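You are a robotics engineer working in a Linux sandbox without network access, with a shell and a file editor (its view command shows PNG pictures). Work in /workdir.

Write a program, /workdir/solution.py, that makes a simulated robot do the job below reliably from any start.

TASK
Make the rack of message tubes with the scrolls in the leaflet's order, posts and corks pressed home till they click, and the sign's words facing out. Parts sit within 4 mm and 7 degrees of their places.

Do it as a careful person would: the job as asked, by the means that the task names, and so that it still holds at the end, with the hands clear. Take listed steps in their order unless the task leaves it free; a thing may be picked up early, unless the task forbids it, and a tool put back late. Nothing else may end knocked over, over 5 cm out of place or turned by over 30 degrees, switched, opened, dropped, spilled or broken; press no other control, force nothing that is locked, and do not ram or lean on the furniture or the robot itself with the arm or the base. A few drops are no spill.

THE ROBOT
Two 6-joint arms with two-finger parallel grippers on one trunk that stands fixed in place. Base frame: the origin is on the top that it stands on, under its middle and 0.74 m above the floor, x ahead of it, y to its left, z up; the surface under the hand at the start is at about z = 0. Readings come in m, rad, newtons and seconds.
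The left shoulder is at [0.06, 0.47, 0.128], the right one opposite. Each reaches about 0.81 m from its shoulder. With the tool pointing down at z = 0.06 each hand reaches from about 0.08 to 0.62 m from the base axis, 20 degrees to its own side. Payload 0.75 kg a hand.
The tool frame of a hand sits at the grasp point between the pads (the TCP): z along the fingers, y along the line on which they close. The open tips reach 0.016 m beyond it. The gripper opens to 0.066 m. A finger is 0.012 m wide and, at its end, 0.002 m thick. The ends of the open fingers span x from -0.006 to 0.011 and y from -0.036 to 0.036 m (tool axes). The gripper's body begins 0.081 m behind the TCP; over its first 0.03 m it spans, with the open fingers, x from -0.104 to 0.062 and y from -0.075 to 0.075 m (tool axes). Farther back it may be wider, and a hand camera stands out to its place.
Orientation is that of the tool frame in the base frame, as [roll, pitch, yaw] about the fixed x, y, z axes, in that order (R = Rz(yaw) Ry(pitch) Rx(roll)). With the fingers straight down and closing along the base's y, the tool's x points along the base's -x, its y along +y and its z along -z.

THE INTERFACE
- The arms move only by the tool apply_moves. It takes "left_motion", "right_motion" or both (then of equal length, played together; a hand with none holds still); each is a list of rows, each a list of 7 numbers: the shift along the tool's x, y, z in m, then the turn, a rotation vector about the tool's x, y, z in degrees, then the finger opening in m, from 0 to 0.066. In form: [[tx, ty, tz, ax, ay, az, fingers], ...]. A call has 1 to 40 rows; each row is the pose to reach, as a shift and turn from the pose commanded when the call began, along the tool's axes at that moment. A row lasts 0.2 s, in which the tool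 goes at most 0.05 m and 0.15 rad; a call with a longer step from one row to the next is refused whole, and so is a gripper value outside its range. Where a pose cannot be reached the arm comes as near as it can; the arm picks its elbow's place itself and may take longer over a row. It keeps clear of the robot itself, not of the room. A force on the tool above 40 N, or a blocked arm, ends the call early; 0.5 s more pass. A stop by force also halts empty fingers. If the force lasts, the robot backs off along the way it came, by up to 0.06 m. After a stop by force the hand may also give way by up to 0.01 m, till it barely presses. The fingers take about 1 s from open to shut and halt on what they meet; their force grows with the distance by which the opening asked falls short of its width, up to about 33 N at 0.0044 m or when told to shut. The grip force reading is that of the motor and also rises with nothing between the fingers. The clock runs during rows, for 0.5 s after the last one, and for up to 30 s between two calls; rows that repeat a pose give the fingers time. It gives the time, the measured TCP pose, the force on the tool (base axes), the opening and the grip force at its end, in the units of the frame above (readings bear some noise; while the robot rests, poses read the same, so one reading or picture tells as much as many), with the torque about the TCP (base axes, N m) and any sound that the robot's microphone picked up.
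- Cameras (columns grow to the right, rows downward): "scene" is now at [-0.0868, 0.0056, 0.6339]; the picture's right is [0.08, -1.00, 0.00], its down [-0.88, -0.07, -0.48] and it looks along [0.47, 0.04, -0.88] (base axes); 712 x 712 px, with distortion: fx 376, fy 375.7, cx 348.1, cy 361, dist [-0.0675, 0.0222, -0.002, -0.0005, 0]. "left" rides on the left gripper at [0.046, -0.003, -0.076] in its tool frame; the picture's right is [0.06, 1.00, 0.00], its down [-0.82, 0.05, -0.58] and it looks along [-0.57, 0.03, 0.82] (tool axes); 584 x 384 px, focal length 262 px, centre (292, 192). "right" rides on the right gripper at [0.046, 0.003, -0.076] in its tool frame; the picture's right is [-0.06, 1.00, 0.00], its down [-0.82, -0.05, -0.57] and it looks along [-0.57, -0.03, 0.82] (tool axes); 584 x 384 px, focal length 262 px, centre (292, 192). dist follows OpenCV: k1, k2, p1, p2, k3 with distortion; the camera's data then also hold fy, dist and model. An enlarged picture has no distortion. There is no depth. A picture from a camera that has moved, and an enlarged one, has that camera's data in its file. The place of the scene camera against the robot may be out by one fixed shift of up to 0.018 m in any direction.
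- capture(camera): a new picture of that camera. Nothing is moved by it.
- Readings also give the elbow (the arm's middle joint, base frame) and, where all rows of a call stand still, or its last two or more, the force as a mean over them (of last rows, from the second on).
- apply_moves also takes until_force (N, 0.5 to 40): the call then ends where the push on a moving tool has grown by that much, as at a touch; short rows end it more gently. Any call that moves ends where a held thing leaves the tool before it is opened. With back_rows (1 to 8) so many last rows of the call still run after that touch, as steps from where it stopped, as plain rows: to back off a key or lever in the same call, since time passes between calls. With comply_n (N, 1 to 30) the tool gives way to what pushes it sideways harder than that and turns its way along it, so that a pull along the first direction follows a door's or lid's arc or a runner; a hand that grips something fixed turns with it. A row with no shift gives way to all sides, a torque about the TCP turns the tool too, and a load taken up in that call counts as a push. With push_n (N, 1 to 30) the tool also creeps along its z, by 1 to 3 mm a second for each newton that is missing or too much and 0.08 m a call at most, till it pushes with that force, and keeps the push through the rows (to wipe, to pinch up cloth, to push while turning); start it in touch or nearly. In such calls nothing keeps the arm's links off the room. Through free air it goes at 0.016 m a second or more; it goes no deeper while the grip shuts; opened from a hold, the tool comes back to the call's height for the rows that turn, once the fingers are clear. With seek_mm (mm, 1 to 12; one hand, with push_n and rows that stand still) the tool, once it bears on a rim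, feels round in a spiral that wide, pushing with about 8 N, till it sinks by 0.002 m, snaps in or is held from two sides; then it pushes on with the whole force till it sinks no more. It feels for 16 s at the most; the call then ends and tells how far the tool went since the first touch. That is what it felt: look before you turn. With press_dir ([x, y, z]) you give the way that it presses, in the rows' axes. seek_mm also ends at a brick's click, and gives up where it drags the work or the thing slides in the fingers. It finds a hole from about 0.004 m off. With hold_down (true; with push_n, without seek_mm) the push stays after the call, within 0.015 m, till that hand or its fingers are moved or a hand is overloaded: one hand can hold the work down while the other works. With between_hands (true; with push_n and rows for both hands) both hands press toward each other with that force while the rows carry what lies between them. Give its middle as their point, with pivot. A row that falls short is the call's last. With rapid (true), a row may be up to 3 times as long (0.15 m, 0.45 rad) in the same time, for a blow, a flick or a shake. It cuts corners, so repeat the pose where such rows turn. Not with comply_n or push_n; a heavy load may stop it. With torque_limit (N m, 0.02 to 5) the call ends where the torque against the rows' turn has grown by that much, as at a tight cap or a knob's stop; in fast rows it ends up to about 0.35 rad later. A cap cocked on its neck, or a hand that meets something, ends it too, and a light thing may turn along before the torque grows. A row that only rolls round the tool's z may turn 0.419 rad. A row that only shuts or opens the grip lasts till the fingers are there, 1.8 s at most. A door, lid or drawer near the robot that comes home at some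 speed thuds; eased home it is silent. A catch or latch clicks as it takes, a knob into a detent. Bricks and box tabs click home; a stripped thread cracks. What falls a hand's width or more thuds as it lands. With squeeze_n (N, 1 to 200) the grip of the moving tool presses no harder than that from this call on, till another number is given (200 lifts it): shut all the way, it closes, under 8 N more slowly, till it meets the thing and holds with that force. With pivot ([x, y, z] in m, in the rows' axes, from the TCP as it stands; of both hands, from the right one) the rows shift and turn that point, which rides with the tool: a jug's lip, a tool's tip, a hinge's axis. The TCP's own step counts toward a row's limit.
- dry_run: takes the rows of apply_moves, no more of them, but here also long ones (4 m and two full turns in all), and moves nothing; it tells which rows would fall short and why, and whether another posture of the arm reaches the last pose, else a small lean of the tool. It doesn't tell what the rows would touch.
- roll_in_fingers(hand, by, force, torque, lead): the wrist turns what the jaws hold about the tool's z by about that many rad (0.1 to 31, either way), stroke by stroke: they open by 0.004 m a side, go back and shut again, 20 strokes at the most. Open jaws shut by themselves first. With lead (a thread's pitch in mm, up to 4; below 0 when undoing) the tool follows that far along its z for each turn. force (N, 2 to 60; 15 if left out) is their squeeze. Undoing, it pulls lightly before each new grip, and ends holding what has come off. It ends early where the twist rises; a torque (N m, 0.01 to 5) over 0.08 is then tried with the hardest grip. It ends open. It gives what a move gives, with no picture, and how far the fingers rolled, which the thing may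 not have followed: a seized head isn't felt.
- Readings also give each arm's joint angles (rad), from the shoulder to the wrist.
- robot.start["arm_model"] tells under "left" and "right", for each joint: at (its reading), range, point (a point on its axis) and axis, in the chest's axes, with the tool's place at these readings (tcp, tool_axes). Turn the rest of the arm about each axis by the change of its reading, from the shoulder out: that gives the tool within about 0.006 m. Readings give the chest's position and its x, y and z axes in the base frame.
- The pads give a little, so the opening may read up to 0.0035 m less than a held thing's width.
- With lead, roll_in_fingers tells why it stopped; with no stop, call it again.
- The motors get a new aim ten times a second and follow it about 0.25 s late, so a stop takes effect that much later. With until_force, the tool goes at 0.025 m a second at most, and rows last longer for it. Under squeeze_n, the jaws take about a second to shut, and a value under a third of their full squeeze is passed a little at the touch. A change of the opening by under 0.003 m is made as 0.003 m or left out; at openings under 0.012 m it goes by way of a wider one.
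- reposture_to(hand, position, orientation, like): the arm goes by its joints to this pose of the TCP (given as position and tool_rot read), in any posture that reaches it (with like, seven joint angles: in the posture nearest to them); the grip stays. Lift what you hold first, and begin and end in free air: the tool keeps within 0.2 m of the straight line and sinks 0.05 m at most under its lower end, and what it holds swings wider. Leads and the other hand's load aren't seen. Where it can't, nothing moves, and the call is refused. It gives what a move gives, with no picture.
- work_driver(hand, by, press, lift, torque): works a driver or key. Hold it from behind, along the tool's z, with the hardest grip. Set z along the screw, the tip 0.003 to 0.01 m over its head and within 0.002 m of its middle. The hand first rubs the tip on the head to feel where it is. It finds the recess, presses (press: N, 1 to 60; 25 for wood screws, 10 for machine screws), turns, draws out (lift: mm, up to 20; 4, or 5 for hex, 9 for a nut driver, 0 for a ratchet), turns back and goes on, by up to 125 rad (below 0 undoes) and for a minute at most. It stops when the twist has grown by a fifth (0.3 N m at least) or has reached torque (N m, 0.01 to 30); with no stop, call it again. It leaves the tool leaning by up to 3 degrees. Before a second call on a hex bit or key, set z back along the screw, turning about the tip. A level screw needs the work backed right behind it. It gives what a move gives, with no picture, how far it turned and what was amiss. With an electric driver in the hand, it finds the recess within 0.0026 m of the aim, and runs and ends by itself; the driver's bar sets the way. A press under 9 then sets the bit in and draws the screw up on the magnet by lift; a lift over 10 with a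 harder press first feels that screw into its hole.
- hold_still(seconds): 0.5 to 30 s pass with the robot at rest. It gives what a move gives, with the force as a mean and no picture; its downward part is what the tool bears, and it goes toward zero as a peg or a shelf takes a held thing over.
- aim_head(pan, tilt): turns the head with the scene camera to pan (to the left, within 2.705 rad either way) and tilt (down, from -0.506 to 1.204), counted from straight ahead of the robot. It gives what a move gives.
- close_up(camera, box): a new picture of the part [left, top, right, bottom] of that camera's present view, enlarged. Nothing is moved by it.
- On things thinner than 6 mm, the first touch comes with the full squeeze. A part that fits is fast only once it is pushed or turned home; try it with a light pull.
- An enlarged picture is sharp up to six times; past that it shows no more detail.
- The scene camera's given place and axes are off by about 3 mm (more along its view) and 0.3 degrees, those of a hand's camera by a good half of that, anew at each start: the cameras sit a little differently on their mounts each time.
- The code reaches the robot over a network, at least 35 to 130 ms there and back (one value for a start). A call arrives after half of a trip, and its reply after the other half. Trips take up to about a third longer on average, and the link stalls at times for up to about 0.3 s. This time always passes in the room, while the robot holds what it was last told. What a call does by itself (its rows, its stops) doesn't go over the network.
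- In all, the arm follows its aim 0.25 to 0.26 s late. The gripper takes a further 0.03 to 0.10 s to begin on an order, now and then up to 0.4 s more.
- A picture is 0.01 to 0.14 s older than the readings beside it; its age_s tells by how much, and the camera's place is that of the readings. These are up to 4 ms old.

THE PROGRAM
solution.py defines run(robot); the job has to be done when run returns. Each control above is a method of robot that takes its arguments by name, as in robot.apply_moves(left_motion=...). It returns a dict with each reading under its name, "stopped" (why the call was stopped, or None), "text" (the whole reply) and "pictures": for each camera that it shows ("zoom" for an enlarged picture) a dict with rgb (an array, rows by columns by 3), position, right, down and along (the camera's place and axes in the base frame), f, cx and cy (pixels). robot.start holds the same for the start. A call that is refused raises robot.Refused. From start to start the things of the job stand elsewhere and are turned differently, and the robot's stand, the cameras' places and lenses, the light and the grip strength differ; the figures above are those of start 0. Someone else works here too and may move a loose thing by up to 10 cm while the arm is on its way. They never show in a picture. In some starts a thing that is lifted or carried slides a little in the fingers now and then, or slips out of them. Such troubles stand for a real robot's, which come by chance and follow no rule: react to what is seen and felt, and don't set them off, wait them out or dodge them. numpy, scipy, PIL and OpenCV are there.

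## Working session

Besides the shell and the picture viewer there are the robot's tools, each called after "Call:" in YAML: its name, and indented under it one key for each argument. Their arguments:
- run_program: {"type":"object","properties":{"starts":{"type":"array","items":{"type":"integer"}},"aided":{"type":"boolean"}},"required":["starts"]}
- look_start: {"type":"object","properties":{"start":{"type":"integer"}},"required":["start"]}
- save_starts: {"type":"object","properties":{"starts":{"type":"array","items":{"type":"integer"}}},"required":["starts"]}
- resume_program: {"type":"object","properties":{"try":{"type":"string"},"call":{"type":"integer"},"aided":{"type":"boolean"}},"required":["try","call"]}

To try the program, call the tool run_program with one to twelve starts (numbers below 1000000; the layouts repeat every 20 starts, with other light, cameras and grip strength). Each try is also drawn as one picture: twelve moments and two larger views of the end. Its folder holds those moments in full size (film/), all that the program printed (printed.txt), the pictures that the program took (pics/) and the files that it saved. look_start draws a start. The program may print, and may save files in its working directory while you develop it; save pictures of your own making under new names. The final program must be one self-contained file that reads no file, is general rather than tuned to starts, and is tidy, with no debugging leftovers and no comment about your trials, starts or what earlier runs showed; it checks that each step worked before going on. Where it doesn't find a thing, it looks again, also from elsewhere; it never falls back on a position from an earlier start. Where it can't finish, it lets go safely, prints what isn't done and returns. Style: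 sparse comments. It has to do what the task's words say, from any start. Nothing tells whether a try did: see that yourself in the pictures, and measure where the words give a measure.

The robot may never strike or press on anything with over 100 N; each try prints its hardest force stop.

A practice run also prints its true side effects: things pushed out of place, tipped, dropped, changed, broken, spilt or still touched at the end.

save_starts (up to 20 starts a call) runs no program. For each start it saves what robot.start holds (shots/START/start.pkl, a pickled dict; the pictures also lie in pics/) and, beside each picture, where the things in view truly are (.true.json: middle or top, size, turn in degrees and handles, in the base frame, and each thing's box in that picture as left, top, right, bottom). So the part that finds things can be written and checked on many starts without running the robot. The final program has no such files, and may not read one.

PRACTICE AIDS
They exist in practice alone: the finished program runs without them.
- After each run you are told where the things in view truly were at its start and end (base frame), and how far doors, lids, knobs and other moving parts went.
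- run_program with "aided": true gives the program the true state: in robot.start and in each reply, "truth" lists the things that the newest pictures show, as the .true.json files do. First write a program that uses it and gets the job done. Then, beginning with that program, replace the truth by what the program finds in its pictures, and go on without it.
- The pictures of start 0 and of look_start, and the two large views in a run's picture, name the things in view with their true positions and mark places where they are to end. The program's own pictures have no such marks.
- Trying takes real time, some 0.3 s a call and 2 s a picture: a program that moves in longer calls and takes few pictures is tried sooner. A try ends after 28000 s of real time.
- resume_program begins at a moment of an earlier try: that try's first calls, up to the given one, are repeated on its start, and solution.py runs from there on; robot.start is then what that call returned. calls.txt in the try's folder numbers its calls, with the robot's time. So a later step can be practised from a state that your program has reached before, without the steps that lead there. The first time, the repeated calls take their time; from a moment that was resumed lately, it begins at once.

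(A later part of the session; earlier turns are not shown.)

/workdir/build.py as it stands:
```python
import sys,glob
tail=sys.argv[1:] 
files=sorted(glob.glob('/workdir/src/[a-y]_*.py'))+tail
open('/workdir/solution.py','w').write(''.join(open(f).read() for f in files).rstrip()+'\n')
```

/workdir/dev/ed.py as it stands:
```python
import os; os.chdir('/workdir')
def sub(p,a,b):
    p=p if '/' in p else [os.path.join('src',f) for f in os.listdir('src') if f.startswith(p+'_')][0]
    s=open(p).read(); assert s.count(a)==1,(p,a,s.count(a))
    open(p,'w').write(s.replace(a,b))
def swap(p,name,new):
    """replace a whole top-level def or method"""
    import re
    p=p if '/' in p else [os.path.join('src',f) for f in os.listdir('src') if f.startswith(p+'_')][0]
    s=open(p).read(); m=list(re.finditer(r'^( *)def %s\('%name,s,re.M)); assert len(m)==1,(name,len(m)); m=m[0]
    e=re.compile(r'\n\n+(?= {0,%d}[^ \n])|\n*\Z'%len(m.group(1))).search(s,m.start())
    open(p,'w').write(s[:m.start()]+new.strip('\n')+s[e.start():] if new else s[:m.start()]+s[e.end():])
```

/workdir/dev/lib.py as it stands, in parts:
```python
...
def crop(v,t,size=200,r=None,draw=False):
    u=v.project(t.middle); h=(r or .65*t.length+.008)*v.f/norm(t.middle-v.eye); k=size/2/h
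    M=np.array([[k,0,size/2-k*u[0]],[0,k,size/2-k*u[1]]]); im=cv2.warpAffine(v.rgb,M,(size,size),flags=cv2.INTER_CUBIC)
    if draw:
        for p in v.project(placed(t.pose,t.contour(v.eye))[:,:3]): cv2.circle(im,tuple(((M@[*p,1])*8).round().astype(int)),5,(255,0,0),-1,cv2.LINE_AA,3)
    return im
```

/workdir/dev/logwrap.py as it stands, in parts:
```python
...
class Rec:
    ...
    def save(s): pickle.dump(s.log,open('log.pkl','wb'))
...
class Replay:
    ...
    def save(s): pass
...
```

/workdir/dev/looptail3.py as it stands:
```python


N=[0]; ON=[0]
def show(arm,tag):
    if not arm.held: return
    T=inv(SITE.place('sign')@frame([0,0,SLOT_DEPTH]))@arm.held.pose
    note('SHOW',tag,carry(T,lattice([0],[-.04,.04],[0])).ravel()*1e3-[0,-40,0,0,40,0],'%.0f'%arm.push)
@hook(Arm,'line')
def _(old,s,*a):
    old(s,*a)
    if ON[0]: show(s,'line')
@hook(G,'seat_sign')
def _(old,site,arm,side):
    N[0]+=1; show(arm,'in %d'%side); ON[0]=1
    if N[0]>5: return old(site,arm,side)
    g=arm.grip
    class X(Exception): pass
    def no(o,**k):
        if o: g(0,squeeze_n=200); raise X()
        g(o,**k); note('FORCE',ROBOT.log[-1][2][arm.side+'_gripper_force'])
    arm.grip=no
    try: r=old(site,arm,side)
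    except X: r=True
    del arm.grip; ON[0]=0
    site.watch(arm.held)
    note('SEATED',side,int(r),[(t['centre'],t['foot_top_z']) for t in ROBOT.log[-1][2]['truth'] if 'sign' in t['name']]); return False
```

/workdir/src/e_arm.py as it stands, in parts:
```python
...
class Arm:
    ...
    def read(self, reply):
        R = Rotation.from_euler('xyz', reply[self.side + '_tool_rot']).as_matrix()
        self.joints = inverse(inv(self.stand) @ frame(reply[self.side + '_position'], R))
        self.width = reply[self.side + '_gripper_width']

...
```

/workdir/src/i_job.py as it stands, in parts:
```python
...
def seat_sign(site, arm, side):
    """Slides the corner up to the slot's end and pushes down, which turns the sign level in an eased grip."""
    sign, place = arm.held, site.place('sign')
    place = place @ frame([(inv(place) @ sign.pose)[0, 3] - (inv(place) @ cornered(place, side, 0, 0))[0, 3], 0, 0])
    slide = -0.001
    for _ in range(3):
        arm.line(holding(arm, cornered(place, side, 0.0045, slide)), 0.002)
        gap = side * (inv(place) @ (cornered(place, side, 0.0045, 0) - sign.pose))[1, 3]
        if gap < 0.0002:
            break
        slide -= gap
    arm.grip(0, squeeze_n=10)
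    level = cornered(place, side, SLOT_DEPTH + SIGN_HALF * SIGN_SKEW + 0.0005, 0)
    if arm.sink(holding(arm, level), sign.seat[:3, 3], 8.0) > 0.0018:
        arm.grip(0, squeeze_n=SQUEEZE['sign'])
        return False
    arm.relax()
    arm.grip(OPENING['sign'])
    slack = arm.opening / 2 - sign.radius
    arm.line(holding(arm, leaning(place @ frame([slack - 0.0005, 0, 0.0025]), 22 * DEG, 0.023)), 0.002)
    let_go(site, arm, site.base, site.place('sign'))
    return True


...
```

Call:
resume_program:
  try: "044_start65"
  call: 654
  aided: true

```text
start 65: the program ran to its end; ended at 1189 s after 201 calls; force stops 0; side effects: none; picture: runs/046_start65/film.png
truly, at the start (base frame, m): rack top plate middle [0.27, 0.015, 0.021], turned -90.0 degrees; message tube middle [0.383, 0.396, 0.053], turned 10.0 degrees; pink message scroll middle [0.437, -0.292, 0.046], turned -90.0 degrees; message tube middle [0.33, 0.369, 0.053], turned 66.0 degrees; yellow message scroll middle [0.437, -0.151, 0.046], turned -90.0 degrees; message tube middle [0.575, 0.407, 0.012], turned 90.0 degrees; green message scroll middle [0.437, -0.339, 0.046], turned -90.0 degrees; message tube middle [0.51, 0.091, 0.053], turned -80.0 degrees; blue message scroll middle [0.437, -0.198, 0.046], turned -90.0 degrees; message tube middle [0.503, 0.008, 0.053], turned 88.0 degrees; purple message scroll middle [0.437, -0.245, 0.046], turned -90.0 degrees; rack sign middle [0.27, -0.225, 0.025], turned -90.0 degrees; rack post middle [0.187, 0.238, 0.011], turned 122.0 degrees; rack post middle [0.224, 0.317, 0.019], turned 138.0 degrees; cork stopper middle [0.353, 0.259, 0.021], turned 105.0 degrees; cork stopper middle [0.394, 0.329, 0.021], turned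 35.0 degrees
truly, at the end (base frame, m): rack top plate middle [0.386, 0.025, 0.069], turned -93.0 degrees; message tube middle [0.386, 0.025, 0.063], turned -39.0 degrees; pink message scroll middle [0.388, 0.105, 0.057], turned 37.0 degrees; message tube middle [0.383, -0.016, 0.063], turned 33.0 degrees; yellow message scroll middle [0.385, 0.063, 0.057], turned -61.0 degrees; message tube middle [0.39, 0.105, 0.063], turned -33.0 degrees; green message scroll middle [0.386, 0.022, 0.057], turned -37.0 degrees; message tube middle [0.382, -0.055, 0.063], turned -103.0 degrees; blue message scroll middle [0.382, -0.02, 0.057], turned -50.0 degrees; message tube middle [0.387, 0.065, 0.063], turned 86.0 degrees; purple message scroll middle [0.379, -0.056, 0.057], turned -43.0 degrees; rack sign middle [0.352, 0.027, 0.035], turned -93.0 degrees; rack post middle [0.38, -0.085, 0.051], turned 16.0 degrees; rack post middle [0.391, 0.135, 0.051], turned 12.0 degrees; cork stopper middle [0.39, 0.105, 0.107], turned 70.0 degrees; cork stopper middle [0.387, 0.065, 0.107], turned -28.0 degrees
```

```bash
cd /workdir && grep -v "fit base\|peck\|r4 \|r5 \|grip\|ENTER sign" runs/046_start65/notes.txt | cut -c1-130
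```

```text
[0] STEP 20 sign 0
[0] PLAN sign cost 6.53 right from [ -95.  -239.8   24.9] up 1.0 pitch 0 goal cpu 0.0
[3]   fit sign r7 [ 0.2 -0.4  0.   0.3 -1.  -6.2] 0.802 
[5]   sink 0 [ 0.5  2.4  0.4  4.2  7.7 -0.8] push -8.7 snap
[11]   fit sign r12 [ 0.  -0.   0.1 -5.4  0.9  1.3] 0.575 
[15]   sink 1 [ 1.9 -1.1  0.1 -0.6  1.9 -1.5] push -3.8 snap
[15] ENTERED 1
[15] SHOW in -1 [ 1.9  2.9 -5.9  0.9  2.6  0.9] -4
[16] SHOW line [ 1.9  2.8 -6.   0.2  2.4  1.6] -22
[17] SHOW line [ 1.9 -0.3 -5.8  0.5 -0.6  1.6] -23
[18] FORCE 11.9
[21]   sink 3 [-0.1 -1.1  0.2  2.4  3.9 -0.2] push -0.7 snap
[25] SEATED -1 1 [([0.352, 0.016, 0.037], [0.021, 0.052])]
[29]   fit sign r12 [ -0.1  -0.4   0.4 -53.1   8.5  -2.9] 0.691 
[32]   sink 0 [ 1.6  0.5  0.6  5.1  3.6 -1. ] push -3.4 snap
[32] ENTERED 1
[32] SHOW in -1 [ 1.5  4.5 -5.7  0.5  4.2  1.6] -3
[33] SHOW line [ 1.6  0.4 -7.3  0.   0.1 -0.3] -23
[34] SHOW line [ 1.7  0.4 -7.6  0.7  0.1 -0.5] -23
[35] SHOW line [ 1.3 -0.1 -6.8  0.3 -0.4  0.3] -22
[36] FORCE 11.5
[42]   sink 6 [-0.8 -0.5  0.4 -0.9  3.7  3. ] push 1.4 snap
[46] SEATED -1 1 [([0.351, 0.016, 0.036], [0.021, 0.052])]
[50]   fit sign r12 [  0.   -0.3  -0.4 -50.1   1.2  -8.3] 0.704 
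[57]   sink 4 [ 0.8  0.1  0.5  2.6  4.6 -0.2] push 0.3 snap
[57] ENTERED 1
[57] SHOW in 1 [-0.3 -3.5  1.3  0.8 -3.8 -5.4] 0
[58] SHOW line [ 0.4  3.2  1.5  1.7  2.9 -5.2] -5
[59] FORCE 11.5
[64]   sink 5 [ 1.6  2.6  0.2 -5.4  3.7 -5.3] push 0.5 snap
[68] SEATED 1 1 [([0.352, 0.023, 0.036], [0.021, 0.051])]
[72]   fit sign r12 [-0.   0.5  0.4 80.1 -0.4 11.8] 0.625 
[78]   sink 3 [ 1.4  2.4  2.9 10.6  1.1 -2.2] push 3.8 snap
[78] ENTERED 0
[82]   fit sign r12 [ 0.1  0.2 -1.3 -9.1  3.5  1.6] 0.564 
[89]   sink 4 [ 1.1  0.6  1.7  6.6  0.1 -2.6] push 3.6 snap
[89] ENTERED 0
[93]   fit sign r12 [ 0.   0.  -0.5  1.9  2.2  1.3] 0.643 
[98]   sink 2 [-0.3  4.3  5.4 17.9 -0.5  3.3] push 4.9 snap
[98] ENTERED 0
[102]   fit sign r12 [  0.4  -0.4  -2.6 -75.3  -0.7 -12.5] 0.749 
[108]   sink 3 [-1.7  3.5  1.6 10.5  2.2  1.6] push 3.0 snap
[108] ENTERED 0
[112]   fit sign r12 [  -0.2   -1.2    1.6 -103.6    4.5  -14.6] 0.718 
[118]   sink 3 [ 0.8  1.2  2.  10.6  1.6 -2.9] push 3.4 snap
[118] ENTERED 0
[122]   fit sign r12 [  -0.2   -1.2    1.5 -111.4    4.5  -16.3] 0.725 
[130]   sink 5 [1.3 1.3 0.3 8.7 4.4 1.5] push 1.5 snap
[130] ENTERED 1
[130] SHOW in 1 [ 0.3 -2.4  0.9  1.2 -2.6 -5.3] 1
[131] SHOW line [ 0.3  2.9  1.4  1.5  2.6 -5.3] -3
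[132] FORCE 11.4
[141]   sink 9 [ 1.6  2.6  0.4 -7.4  8.2 -2.6] push 4.1 snap
[145] SEATED 1 1 [([0.353, 0.028, 0.035], [0.02, 0.05])]
[149]   fit sign r12 [-0.2  0.2  1.3 72.  -2.1 10.7] 0.775 
[155]   sink 3 [ 1.1  0.7  0.4  5.1 -1.6  3.1] push 2.3 snap
[155] ENTERED 1
[155] SHOW in 1 [ 0.1 -2.9  1.1  1.  -3.2 -5.4] 2
[156] SHOW line [ 0.3  0.6  1.5  1.2  0.3 -5.4] 0
[157] FORCE 11.2
[161]   sink 4 [  1.5   1.4   0.4 -10.7   5.7  -6.6] push 2.3 snap
[165] SEATED 1 1 [([0.352, 0.029, 0.037], [0.02, 0.054])]
[169]   fit sign r12 [-0.2 -1.1  0.9 81.3 -4.3 12. ] 0.731 
[175]   sink 3 [-0.2  0.5  2.2  6.8  4.3 -1.1] push 3.1 snap
[175] ENTERED 0
[179]   fit sign r12 [-0.1  0.9  0.5 87.3 -4.2 15.4] 0.651 
[183]   sink 1 [1.9 0.9 0.3 4.3 3.4 0.5] push -0.8 snap
[183] ENTERED 1
[183] SHOW in -1 [ 1.9  5.  -5.8  0.8  4.6  1.4] -1
[184] SHOW line [ 1.9  1.2 -7.6  0.6  0.9 -0.9] -25
[185] SHOW line [ 1.2  0.  -7.2  0.  -0.3 -0.4] -23
[189]   sink 3 [-0.9  0.5  0.5  6.3  5.3 -0.1] push -0.7 snap
[192] SHOW line [12.3  3.  -2.9 11.9  3.  -2.6] -3
[192] LETGO sign [12.3  2.4  3.2]
[197] INSPECT sign 1 0.485
[197] RECOVER
```

```bash
cd /workdir && python3 - <<'E'
exec(open('/workdir/dev/ed.py').read())
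sub('i',"""    slide = -0.001
    for _ in range(3):""","""    slide = 0.001
    for _ in range(4):""")
sub('i',"slide -= gap\n","slide -= gap + 0.0003\n")
E
python3 build.py dev/devtail.py dev/looptail3.py
```

```text
(no output)
```

Call:
resume_program:
  try: "044_start67"
  call: 621
  aided: true

```text
start 67: the program ran to its end; ended at 1288 s after 337 calls; force stops 0; side effects: none; picture: runs/047_start67/film.png
truly, at the start (base frame, m): rack top plate middle [0.27, 0.015, 0.021], turned -90.0 degrees; message tube middle [0.339, 0.27, 0.053], turned -133.0 degrees; pink message scroll middle [0.437, -0.292, 0.046], turned -90.0 degrees; message tube middle [0.52, 0.361, 0.053], turned -81.0 degrees; yellow message scroll middle [0.437, -0.151, 0.046], turned -90.0 degrees; message tube middle [0.316, 0.362, 0.053], turned -112.0 degrees; green message scroll middle [0.437, -0.339, 0.046], turned -90.0 degrees; message tube middle [0.437, 0.225, 0.056], turned -90.0 degrees; blue message scroll middle [0.437, -0.198, 0.046], turned -90.0 degrees; message tube middle [0.502, -0.125, 0.053], turned -70.0 degrees; purple message scroll middle [0.437, -0.245, 0.046], turned -90.0 degrees; rack sign middle [0.27, -0.225, 0.025], turned -90.0 degrees; rack post middle [0.25, 0.367, 0.019], turned -153.0 degrees; rack post middle [0.2, 0.294, 0.017], turned 146.0 degrees; cork stopper middle [0.476, 0.279, 0.021], turned 155.0 degrees; cork stopper middle [0.567, 0.274, 0.011], turned 63.0 degrees
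truly, at the end (base frame, m): rack top plate middle [0.384, 0.012, 0.069], turned -89.0 degrees; message tube middle [0.384, 0.012, 0.063], turned -152.0 degrees; pink message scroll middle [0.385, 0.092, 0.057], turned 61.0 degrees; message tube middle [0.384, -0.029, 0.063], turned -131.0 degrees; yellow message scroll middle [0.385, 0.052, 0.057], turned -59.0 degrees; message tube middle [0.384, 0.092, 0.063], turned -151.0 degrees; green message scroll middle [0.384, 0.011, 0.057], turned -53.0 degrees; message tube middle [0.385, 0.053, 0.063], turned -109.0 degrees; blue message scroll middle [0.386, -0.031, 0.057], turned -48.0 degrees; message tube middle [0.385, -0.068, 0.063], turned -60.0 degrees; purple message scroll middle [0.384, -0.068, 0.057], turned -70.0 degrees; rack sign middle [0.352, 0.011, 0.035], turned -89.0 degrees; rack post middle [0.386, -0.099, 0.051], turned 126.0 degrees; rack post middle [0.384, 0.121, 0.051], turned -86.0 degrees; cork stopper middle [0.385, 0.053, 0.107], turned 75.0 degrees; cork stopper middle [0.385, -0.068, 0.107], turned 112.0 degrees
setback: no room for the right hand with the sign
setback: the sign didn't go into its slot
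```

Call:
resume_program:
  try: "044_start83"
  call: 737
  aided: true

```text
start 83: the program ran to its end; ended at 1301 s after 177 calls; force stops 0; side effects: none; picture: runs/048_start83/film.png
truly, at the start (base frame, m): rack top plate middle [0.27, 0.015, 0.021], turned -90.0 degrees; message tube middle [0.491, 0.413, 0.053], turned 81.0 degrees; pink message scroll middle [0.437, -0.292, 0.046], turned -90.0 degrees; message tube middle [0.585, 0.303, 0.012], turned 84.0 degrees; yellow message scroll middle [0.437, -0.151, 0.046], turned -90.0 degrees; message tube middle [0.325, 0.308, 0.053], turned -26.0 degrees; green message scroll middle [0.437, -0.339, 0.046], turned -90.0 degrees; message tube middle [0.49, 0.114, 0.053], turned -2.0 degrees; blue message scroll middle [0.437, -0.198, 0.046], turned -90.0 degrees; message tube middle [0.447, 0.119, 0.053], turned -109.0 degrees; purple message scroll middle [0.437, -0.245, 0.046], turned -90.0 degrees; rack sign middle [0.27, -0.225, 0.025], turned -90.0 degrees; rack post middle [0.214, 0.102, 0.019], turned -5.0 degrees; rack post middle [0.238, 0.318, 0.019], turned -140.0 degrees; cork stopper middle [0.346, 0.376, 0.021], turned -38.0 degrees; cork stopper middle [0.392, 0.29, 0.021], turned 95.0 degrees
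truly, at the end (base frame, m): rack top plate middle [0.383, 0.002, 0.069], turned -87.0 degrees; message tube middle [0.382, 0.002, 0.063], turned 33.0 degrees; pink message scroll middle [0.378, 0.085, 0.057], turned 45.0 degrees; message tube middle [0.378, 0.081, 0.063], turned -32.0 degrees; yellow message scroll middle [0.38, 0.041, 0.057], turned -59.0 degrees; message tube middle [0.385, -0.078, 0.063], turned -54.0 degrees; green message scroll middle [0.381, 0.002, 0.057], turned 78.0 degrees; message tube middle [0.379, 0.043, 0.063], turned -21.0 degrees; blue message scroll middle [0.384, -0.037, 0.057], turned -45.0 degrees; message tube middle [0.384, -0.037, 0.063], turned -128.0 degrees; purple message scroll middle [0.385, -0.078, 0.057], turned -78.0 degrees; rack sign middle [0.348, 0.001, 0.035], turned -87.0 degrees; rack post middle [0.377, 0.112, 0.051], turned -89.0 degrees; rack post middle [0.387, -0.108, 0.051], turned 67.0 degrees; cork stopper middle [0.378, 0.081, 0.107], turned -75.0 degrees; cork stopper middle [0.382, 0.002, 0.107], turned 51.0 degrees
```

```bash
cd /workdir && cat runs/047_start67/notes.txt runs/048_start83/notes.txt | grep -v "fit \|peck\|grip\|ENTER sign\|FORCE\|ENTERED 1" | cut -c1-100 | sed 's/  */ /g'
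```

```text
[0] STEP 20 sign 0
[0] PLAN sign cost 6.72 right from [ -95. -239.8 25. ] up 1.0 pitch 0 goal cpu 0.0
[6] sink 1 [-1.6 -1.4 0.5 -4.9 5.2 1.6] push 4.5 snap
[15] sink 0 [-0.5 -0.8 3.5 0.8 -4.3 -2.4] push 3.0 snap
[15] ENTERED 0
[23] sink 1 [-0. -0.2 1.6 -0.2 -3.9 -2.4] push 3.6 snap
[23] ENTERED 0
[31] sink 1 [ 1.4 -0.3 4.4 2.8 -4.9 -2.3] push 5.3 snap
[31] ENTERED 0
[39] sink 1 [ 0.9 0.5 -0.7 -1.9 2.9 -2.3] push 1.0 snap
[39] SHOW in -1 [ 0.8 4.5 -6.6 -0.1 4.2 0.1] 1
[40] SHOW line [ 0.3 1.1 -5.9 -0.9 0.8 1.1] -18
[41] SHOW line [-0. -0.7 -5.1 -1.3 -1. 1.6] -19
[48] sink 6 [-1.3 -0.7 0.3 -5.2 6.4 2.8] push 6.6 snap
[52] SEATED -1 1 [([0.349, 0.013, 0.035], [0.02, 0.051])]
[52] SETBACK no room for the right hand with the sign
[52] RECOVER
[90] SURVEY 
[90] PLAN none sign
[97] sink 2 [ 1.5 -1. 3.5 -2. 0.4 3.9] push 2.4 snap
[97] LETGO sign [ 0. 0. -0.5]
[100] PLAN sign cost 3.38 left from [-128.5 -1. 27.5] up 1.0 pitch 12 goal cpu 0.0
[107] sink 1 [ 0.5 -0.2 -0.1 1.3 -3.8 -0.3] push -0.5 snap
[118] sink 2 [ 0.8 0.5 1.3 -0.7 -3.4 2.1] push 3.5 snap
[118] SHOW in -1 [ 0.9 4.5 -4.7 -0.4 4.2 2.1] 3
[119] SHOW line [ 1.2 0.4 -4.5 -0.1 0.1 2.3] -0
[120] SHOW line [ 1.2 -0.6 -0.3 -0.1 -0.9 6.4] -4
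[130] sink 9 [ 2. 0.1 1.7 8.1 -1.2 -2.6] push 8.2 snap
[134] SEATED -1 1 [([0.35, 0.011, 0.035], [0.02, 0.05])]
[142] sink 1 [ 1. 0.4 1.7 -1.9 -4.8 0.6] push 3.2 snap
[142] ENTERED 0
[152] sink 3 [ 0.9 0.1 0.8 3.4 -4.9 0.4] push 3.7 snap
[152] SHOW in -1 [ 0.9 4.1 -5.3 -0.2 3.8 1.9] 4
[153] SHOW line [ 0.9 1.3 -4.8 -0.2 1. 2.4] -0
[154] SHOW line [ 1. 0.7 -4.3 -0.1 0.4 2.9] 2
[155] SHOW line [ 1.1 -0.3 -4.4 -0.1 -0.7 3. ] 0
[168] sink 12 [ 1.3 -1.3 0.9 9.2 3.4 1.5] push 8.5 snap
[172] SEATED -1 1 [([0.35, 0.009, 0.035], [0.02, 0.05])]
[181] sink 2 [ 0.8 0.9 1.3 2.1 -2.8 -0.6] push 3.1 snap
[181] SHOW in 1 [-0.3 -2.8 2.1 0.9 -3.1 -4.6] 3
[182] SHOW line [-0.3 -1.3 2.6 1. -1.6 -4.4] -19
[183] SHOW line [-0.9 0.4 2.7 0.4 0.1 -4.4] -18
[191] sink 7 [-0.1 0.8 1.9 4. -2. -2.2] push 8.4 snap
[194] SEATED 1 0 [([0.349, 0.014, 0.035], [0.02, 0.05])]
[201] sink 0 [-1.2 -0.8 5.8 -6.4 -7.4 -1.4] push 3.9 snap
[201] ENTERED 0
[209] sink 1 [ 2.2 -1.1 3.6 -5.3 -5.7 4.8] push 3.8 snap
[209] ENTERED 0
[216] sink 0 [ 0.1 -0. 4.7 -6.9 -8.3 5.4] push 3.3 snap
[216] ENTERED 0
[225] sink 2 [ 0.7 -1. 1.4 -1.1 -4.4 -0.6] push 4.0 snap
[225] SHOW in -1 [ 0.6 3. -4.6 -0.4 2.7 2.2] 4
[226] SHOW line [ 0.9 1.6 -4.3 -0.2 1.3 2.7] 1
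[227] SHOW line [ 1.1 -0.8 -4.2 0.2 -1.1 2.9] -1
[236] sink 8 [ 1.5 -0.5 1.1 11.1 -1.2 3.5] push 8.0 snap
[240] SEATED -1 1 [([0.349, 0.012, 0.035], [0.02, 0.05])]
[248] sink 1 [ 0.6 1.6 1.7 1.5 -3.8 3.4] push 3.7 snap
[248] ENTERED 0
[256] sink 1 [-0.8 -0.1 3.6 -3.6 -2.7 1.7] push 4.7 snap
[256] ENTERED 0
[264] sink 1 [ 0.5 -0.9 3.3 -1.9 -4.5 0.6] push 4.4 snap
[264] ENTERED 0
[272] sink 1 [ 0.6 1.5 2.4 -1.8 -2.4 1.9] push 3.7 snap
[272] ENTERED 0
[272] SETBACK the sign didn't go into its slot
[272] RECOVER
[301] SURVEY 
[301] PLAN sign cost 5.9 left from [-116.4 431.6 272.7] up 1.0 pitch 3 goal cpu 0.0
[309] sink 0 [ 1.4 -0.5 5.8 -11.3 -6.6 0.8] push 4.3 snap
[309] ENTERED 0
[317] sink 1 [ 0.5 1.3 0.5 4.5 -2.5 4.5] push 1.3 snap
[317] SHOW in -1 [ 0.7 5.3 -5.7 -0.8 5. 1.5] 1
[318] SHOW line [ 1.1 2.2 -5.5 0. 1.9 1.5] 1
[319] SHOW line [ 0.8 -0.5 -5.1 -0.4 -0.9 1.9] -1
[324] sink 4 [ 0.9 -0.2 0.6 9.6 -1.3 6.1] push 5.8 snap
[327] SHOW line [12.5 -0.9 -2.3 12.5 -0.9 -2.4] -20
[327] LETGO sign [12.5 -0.8 3.6]
[332] INSPECT sign 1 4.34
[332] RECOVER
[337] INSPECT sign 1 0.471
[337] RECOVER
[0] STEP 20 sign 0
[0] PLAN sign cost 5.94 right from [ -95.1 -239.9 24.8] up 1.0 pitch 0 goal cpu 0.0
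[6] sink 1 [-0.5 0.6 -0. -0.6 3.5 5.1] push 0.8 snap
[16] sink 1 [ 1.4 -0.4 3.9 2.3 -6.4 -2.1] push 5.6 snap
[16] ENTERED 0
[24] sink 1 [ 0.5 -0. 0.8 3.7 -1.1 -2.1] push 3.1 snap
[24] SHOW in -1 [ 0.4 4. -5.4 -0.5 3.6 1.8] 3
[25] SHOW line [ 0.2 0.6 -4.8 -1. 0.3 2.2] -17
[26] SHOW line [ 0.2 0.6 -4.8 -1. 0.3 2.4] -6
[27] SHOW line [ 0.2 0.5 -4.9 -1.1 0.2 2.4] -10
[28] SHOW line [-0.2 0.1 -4.6 -1.5 -0.2 2.5] -13
[34] sink 5 [-1.4 -2.6 -1.3 -8.3 6.4 0.6] push 6.6 snap
[38] SEATED -1 1 [([0.349, 0.01, 0.035], [0.02, 0.05])]
[45] sink 0 [ 0.7 -1.3 1.9 3.6 -5.6 -1.1] push 4.2 snap
[45] ENTERED 0
[53] sink 1 [ 0.9 -0.7 -1.2 -2.2 0.1 -4. ] push 1.8 snap
[53] SHOW in 1 [-0.3 -4.4 -0.2 1.1 -4.7 -7.3] 2
[54] SHOW line [-0.2 -1.2 2. 0.9 -1.5 -4.9] 1
[55] SHOW line [-0.6 0.6 2.7 0.5 0.2 -4.2] 1
[61] sink 5 [ 0.4 -0.4 -1. -12. 6. -4.9] push 2.5 snap
[65] SEATED 1 1 [([0.348, 0.01, 0.035], [0.02, 0.05])]
[73] sink 1 [ 0.1 -0.2 1.2 0.7 -2.4 -0.2] push 3.8 snap
[73] SHOW in -1 [ 0.1 3.8 -4.8 -1. 3.5 2.1] 4
[74] SHOW line [ 0.1 3. -4.9 -0.8 2.7 2. ] -22
[75] SHOW line [-0.5 -1.2 -4.4 -1.6 -1.6 3.1] -17
[80] sink 4 [-0.6 -2.1 4.6 6. -3.6 3.4] push 8.1 snap
[83] SEATED -1 0 [([0.346, 0.004, 0.04], [0.022, 0.059])]
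[91] sink 1 [ 3.1 -1.2 3.6 0.8 -6.8 -2.4] push 4.5 snap
[91] ENTERED 0
[100] sink 2 [ 0.3 0.3 0.6 -2.2 0.3 -5.1] push 2.8 snap
[100] SHOW in -1 [ 0.1 4.3 -5.3 -0.6 4. 1.4] 3
[101] SHOW line [ 0.3 1.7 -4.6 -1. 1.4 2.3] -19
[102] SHOW line [ 0. 0. -4.5 -1.3 -0.3 2.7] -18
[108] sink 5 [-0.3 -1.2 -1.2 -5.5 2.8 -1.1] push 4.7 snap
[112] SEATED -1 1 [([0.346, 0.0, 0.035], [0.02, 0.05])]
[120] sink 1 [-0.1 -1. 3.8 1. -4.1 -4. ] push 5.8 snap
[120] ENTERED 0
[129] sink 2 [ 1.8 -0.4 -0.5 0.9 0. -0.2] push 2.5 snap
[129] SHOW in 1 [ 0.7 -4.2 0.4 1.8 -4.5 -6.4] 3
[130] SHOW line [ 0.1 -1.1 2.3 1.5 -1.4 -4.4] 2
[131] SHOW line [ 0.5 0.4 3.1 1.5 0.1 -3.9] 1
[135] sink 3 [-0.2 -0. 0.2 -8.8 3.5 0.9] push 3.2 snap
[139] SEATED 1 1 [([0.346, 0.0, 0.037], [0.02, 0.054])]
[147] sink 1 [ 0.4 -0.4 2.6 0.4 -6.1 -1.3] push 4.4 snap
[147] ENTERED 0
[155] sink 1 [ 1.6 -2.3 -0.7 -2.4 -1.1 -4.1] push 0.5 snap
[155] SHOW in 1 [ 0.2 -6. 0.3 1.6 -6.3 -6.8] 0
[156] SHOW line [ 0.2 -1.2 2.2 1.4 -1.5 -4.8] 1
[157] SHOW line [ 0.4 -0.8 2.1 1.4 -1.1 -4.9] 3
[158] SHOW line [ 0.2 1.3 2.8 1.4 1. -4.2] 1
[165] sink 6 [ -0.3 0.7 -1.1 -12.4 4.5 -6.1] push 4.0 snap
[168] SHOW line [12.3 -0.4 -3.2 12.7 -0.4 -3.8] -21
[168] LETGO sign [12.5 0.3 2.5]
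[173] INSPECT sign 1 1.06
[173] RECOVER
```

```bash
cd /workdir && cat > dev/idle.py <<'E'
import glob,sys,re,numpy as np,collections
for d in sorted(glob.glob('/workdir/runs/04[34]_start*')+glob.glob('/workdir/runs/038_start*')):
    D=collections.defaultdict(list); n=9
    for l in open(d+'/notes.txt'):
        w=l.split()
        if len(w)<3: continue
        if w[1]=='ENTER': key=w[3][0]+':'+w[2]; n=0; tube=w[2]=='tube'
        if w[1]=='peck' and n<2:
            n+=1; D[key].append(float(w[-1]))
    print(d[-11:],' '.join('%s %.1f±%.1f'%(k[:5],np.mean(v),np.std(v)) for k,v in sorted(D.items()) if 'tube' not in k and 'plate' not in k))
E
python3 dev/idle.py; grep -A4 "ENTER sign" runs/047_start67/notes.txt | grep "peck\|sink" | head -24 | cut -c1-70
```

```text
038_start67 l:cor -3.1±3.5 l:pos -1.5±0.5 l:sig -0.9±0.6 r:cor -5.7±5.2 r:pos 2.4±1.5 r:scr -10.3±7.8 r:sig -1.2±1.2
038_start73 l:cor -2.5±5.0 l:pos -1.1±1.3 r:cor -3.6±2.8 r:pos -0.6±0.6 r:scr -12.1±5.4 r:sig 0.3±0.2
038_start74 l:cor 0.7±1.7 l:pos 0.4±0.5 r:cor -1.6±3.2 r:scr -9.0±6.0 r:sig 0.9±1.2
038_start78 l:cor -2.4±3.0 l:pos -0.4±1.6 r:cor -1.3±1.7 r:scr -8.0±6.9 r:sig 1.4±1.4
038_start79 l:cor -5.0±3.0 l:pos 0.8±1.0 r:cor -4.2±5.1 r:pos 0.8±0.8 r:scr -4.2±5.3 r:sig -1.4±0.0
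038_start80 l:cor -0.4±1.7 l:pos 0.2±0.5 r:cor -1.8±2.7 r:scr -8.2±7.0 r:sig -1.7±0.6
038_start81 l:cor -6.4±6.6 l:pos -1.3±1.1 r:cor 0.5±0.7 r:scr -4.7±7.3 r:sig 0.9±1.9
038_start82 l:cor -2.4±3.3 l:pos -0.4±0.9 r:cor -6.5±4.0 r:pos -0.6±1.1 r:scr -10.5±8.4 r:sig 0.1±0.2
043_start83 l:cor -6.1±5.4 l:pos -0.2±0.1 r:cor -4.5±4.0 r:pos -0.6±1.9 r:scr -7.2±7.3 r:sig -0.0±0.9
043_start84 l:cor -2.1±2.5 l:pos -0.4±0.3 r:cor -1.8±1.8 r:pos 0.1±1.1 r:scr -7.3±6.6 r:sig -0.1±0.3
043_start85 l:cor -4.6±4.8 l:pos -1.1±0.2 r:cor -5.0±4.2 r:pos 0.8±0.2 r:scr -11.4±4.9 r:sig 0.1±0.3
043_start86 l:pos 0.8±0.9
043_start87 l:cor -1.6±2.4 l:pos -0.7±0.3 r:cor -4.0±6.5 r:pos 0.3±0.1 r:scr -1.8±4.3 r:sig -0.6±0.5
043_start88 l:cor -3.6±3.1 l:pos -0.5±0.0 r:cor -3.8±5.6 r:pos 1.3±0.1 r:scr -9.8±6.0 r:sig 0.6±1.4
043_start89 l:cor -1.6±1.6 l:pos -0.3±0.7 r:cor -7.6±8.3 r:scr -13.8±7.2 r:sig -2.0±1.2
043_start90 l:cor -0.3±1.6 l:pos 0.6±0.2 r:cor -0.1±1.7 r:pos 1.5±0.3 r:scr -8.2±5.7
044_start65 l:cor -3.5±3.3 l:pos 0.1±1.4 r:cor -15.6±6.0 r:pos 0.9±0.4 r:scr -17.6±4.5 r:sig -4.4±2.0
044_start67 l:cor -0.5±2.6 l:pos 0.8±1.0 r:cor -1.2±2.0 r:pos 1.9±1.8 r:scr -8.4±7.2 r:sig -0.3±0.1
044_start83 l:cor -6.5±5.5 l:pos 2.2±1.2 r:cor -1.1±3.8 r:pos -1.4±0.9 r:scr -2.3±7.1 r:sig 1.1±0.9
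044_start86 l:cor -3.1±3.8 l:pos -0.4±0.6 r:cor -7.4±5.1 r:pos -0.5±0.8 r:scr -14.8±4.3 r:sig -2.4±1.8
044_start88 l:cor -2.0±2.3 l:pos -1.2±1.0 r:cor -1.0±2.1 r:pos 1.5±0.8 r:scr -4.2±7.5 r:sig 0.5±0.6
044_start90 l:cor -5.8±5.1 l:pos -0.8±1.0 r:cor -3.3±3.9 r:pos 0.5±0.0 r:scr -10.4±5.2 r:sig -4.2±2.7
[13]   peck [ 1.  -0.6  0.1  1.2  4.7 -5.4] push -0.6
[14]   peck [ 1.7 -0.9  0.6 -1.4 -2.3 -9.6] push -0.5
[15]   peck [ 0.6 -1.5  0.5  0.8 -4.3 -8.5] push 3.0
[15]   sink 0 [-0.5 -0.8  3.5  0.8 -4.3 -2.4] push 3.0 snap
[20]   peck [  1.1  -1.3  -0.4   1.8  -3.6 -10.1] push 2.1
[21]   peck [ 0.6 -1.2 -0.1 -2.2 -2.1 -2.9] push 1.0
[22]   peck [ 0.4 -1.8 -0.  -2.3 -2.1 -5.5] push 2.0
[23]   sink 1 [-0.  -0.2  1.6 -0.2 -3.9 -2.4] push 3.6 snap
[28]   peck [ 0.4 -1.5 -0.   2.4  0.1 -5.7] push 2.8
[29]   peck [ 1.6 -1.1 -0.3  2.6 -1.9 -6.8] push 1.4
[30]   peck [ 2.4 -1.7  2.2  1.8 -4.9 -9.4] push 2.9
[31]   sink 1 [ 1.4 -0.3  4.4  2.8 -4.9 -2.3] push 5.3 snap
[36]   peck [ 1.7 -2.2 -3.6 -2.8  1.  -7.3] push -0.9
[37]   peck [ 0.9 -1.6 -0.4  0.   3.2 -9. ] push 0.9
[38]   peck [ 1.2 -1.   1.7  4.   3.4 -8.9] push 1.9
[39]   sink 1 [ 0.9  0.5 -0.7 -1.9  2.9 -2.3] push 1.0 snap
[114]   peck [ 0.8  0.8 -0.2 -2.7 -2.3  6.4] push 1.5
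[115]   peck [ 1.1 -0.1 -0.5 -0.9 -4.2  3. ] push -0.4
[116]   peck [ 1.8  0.7  0.1 -2.8 -4.4  5. ] push 1.1
[118]   sink 2 [ 0.8  0.5  1.3 -0.7 -3.4  2.1] push 3.5 snap
[139]   peck [ 1.5  1.5 -1.8  2.1 -2.5  6.8] push -0.4
[140]   peck [ 1.7  1.1 -0.2  2.  -4.5  6.4] push -0.0
[141]   peck [ 2.5  0.6  0.2 -5.  -6.9  4.1] push 1.8
[142]   sink 1 [ 1.   0.4  1.7 -1.9 -4.8  0.6] push 3.2 snap
```

```bash
cd /workdir && ls start0/pics runs/048_start83/film | head -40; python3 -c "
from PIL import Image
im=Image.open('runs/048_start83/film.png'); print(im.size)
im.crop((200,720,440,900)).resize((960,720),Image.LANCZOS).save('v/b.png')"
```

```text
runs/048_start83/film:
00_0s.png
01_37s.png
02_99s.png
03_139s.png
04_219s.png
05_305s.png
06_474s.png
07_654s.png
08_810s.png
09_948s.png
10_1166s.png
11_1301s.png

start0/pics:
000_left.json
000_left.png
000_right.json
000_right.png
000_scene.json
000_scene.png
(1280, 1000)
```

View /workdir/v/b.png

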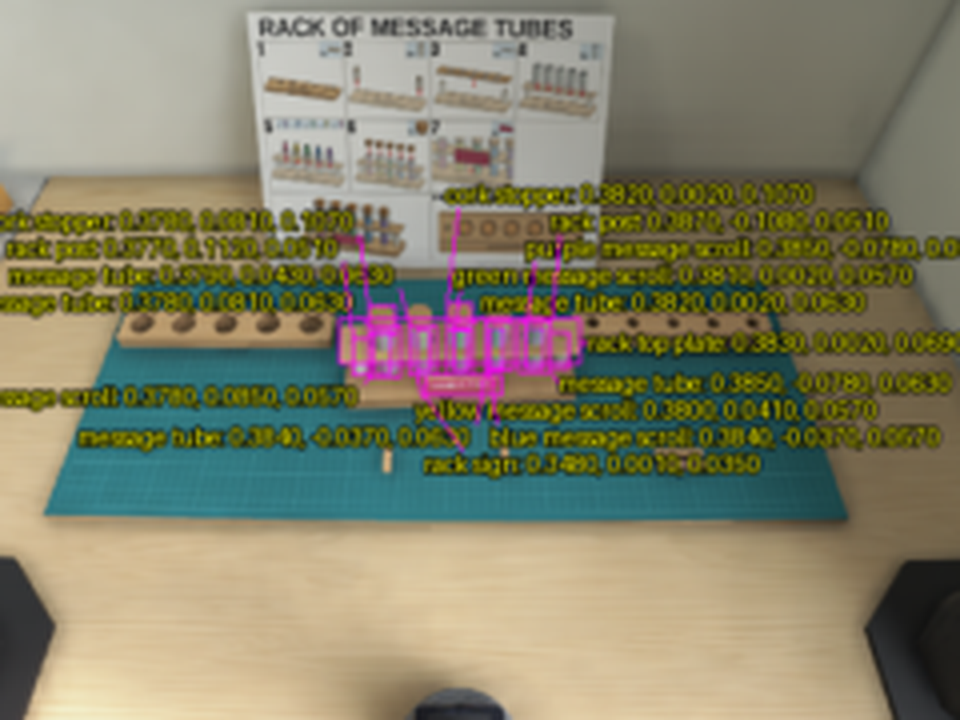

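```bash
cd /workdir; ls; ls src dev; wc -l src/*; cat dev/resume.txt
```

```text
build.py
dev
mont.py
pics
runs
shots
solution.py
src
src_bak_019
src_bak_021
src_bak_024
src_bak_027
src_old
start0
tab.py
v
dev:
__pycache__
c1.py
c2.py
c3.py
c4.py
cache.py
col.py
core.py
corkcases.pkl
devtail.py
ed.py
fin.py
hand.py
handposes.pkl
idle.py
io_.py
kin.py
lib.py
logwrap.py
looks.pkl
looptail.py
looptail2.py
looptail3.py
mosaics.pkl
mouth.pkl
msg.py
pics.py
pk.py
pushtail.py
rd.py
resume.old
resume.txt
rt.py
rt2.py
see.py
sg.py
sg2.py
signtail.py
site1.pkl
slide.py
sol024.py
sol027.py
sol035.py
sol037.py
sol041.py
sol042.py
sol043.py
sol044.py
sol_keep.py
st.py
summ.py
t1.py
t10.py
t11.py
t12.py
t2.py
t3.py
t4.py
t5.py
t5b.py
t6.py
t7.py
t8.py
t9.py
tr.py
trunk.py
u1.py
u10.py
u11.py
u2.py
u3.py
u4.py
u5.py
u6.py
u7.py
u8.py
u9.py
w1.py
w10.py
w11.py
w12.py
w13.py
w14.py
w15.py
w2.py
w3.py
w4.py
w5.py
w6.py
w7.py
w8.py
w9.py
x1.py
x2.py
x3.py
x4.py
x5.py
x6.py
y1.py
y2.py
y3.py
y4.py
y5.py
y6.py
z1.py
z2.py
z3.py
z4.py

src:
a_geometry.py
b_things.py
c_view.py
d_find.py
e_arm.py
f_plan.py
g_site.py
h_hands.py
i_job.py
  120 src/a_geometry.py
  169 src/b_things.py
  220 src/c_view.py
  333 src/d_find.py
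  279 src/e_arm.py
  178 src/f_plan.py
  231 src/g_site.py
  199 src/h_hands.py
  370 src/i_job.py
 2099 total
/workdir/runs/044_start65/state20_654.pkl
/workdir/runs/044_start67/state20_621.pkl
/workdir/runs/044_start83/state20_737.pkl
/workdir/runs/044_start86/state20_901.pkl
/workdir/runs/044_start88/state20_709.pkl
/workdir/runs/044_start90/state20_621.pkl
```

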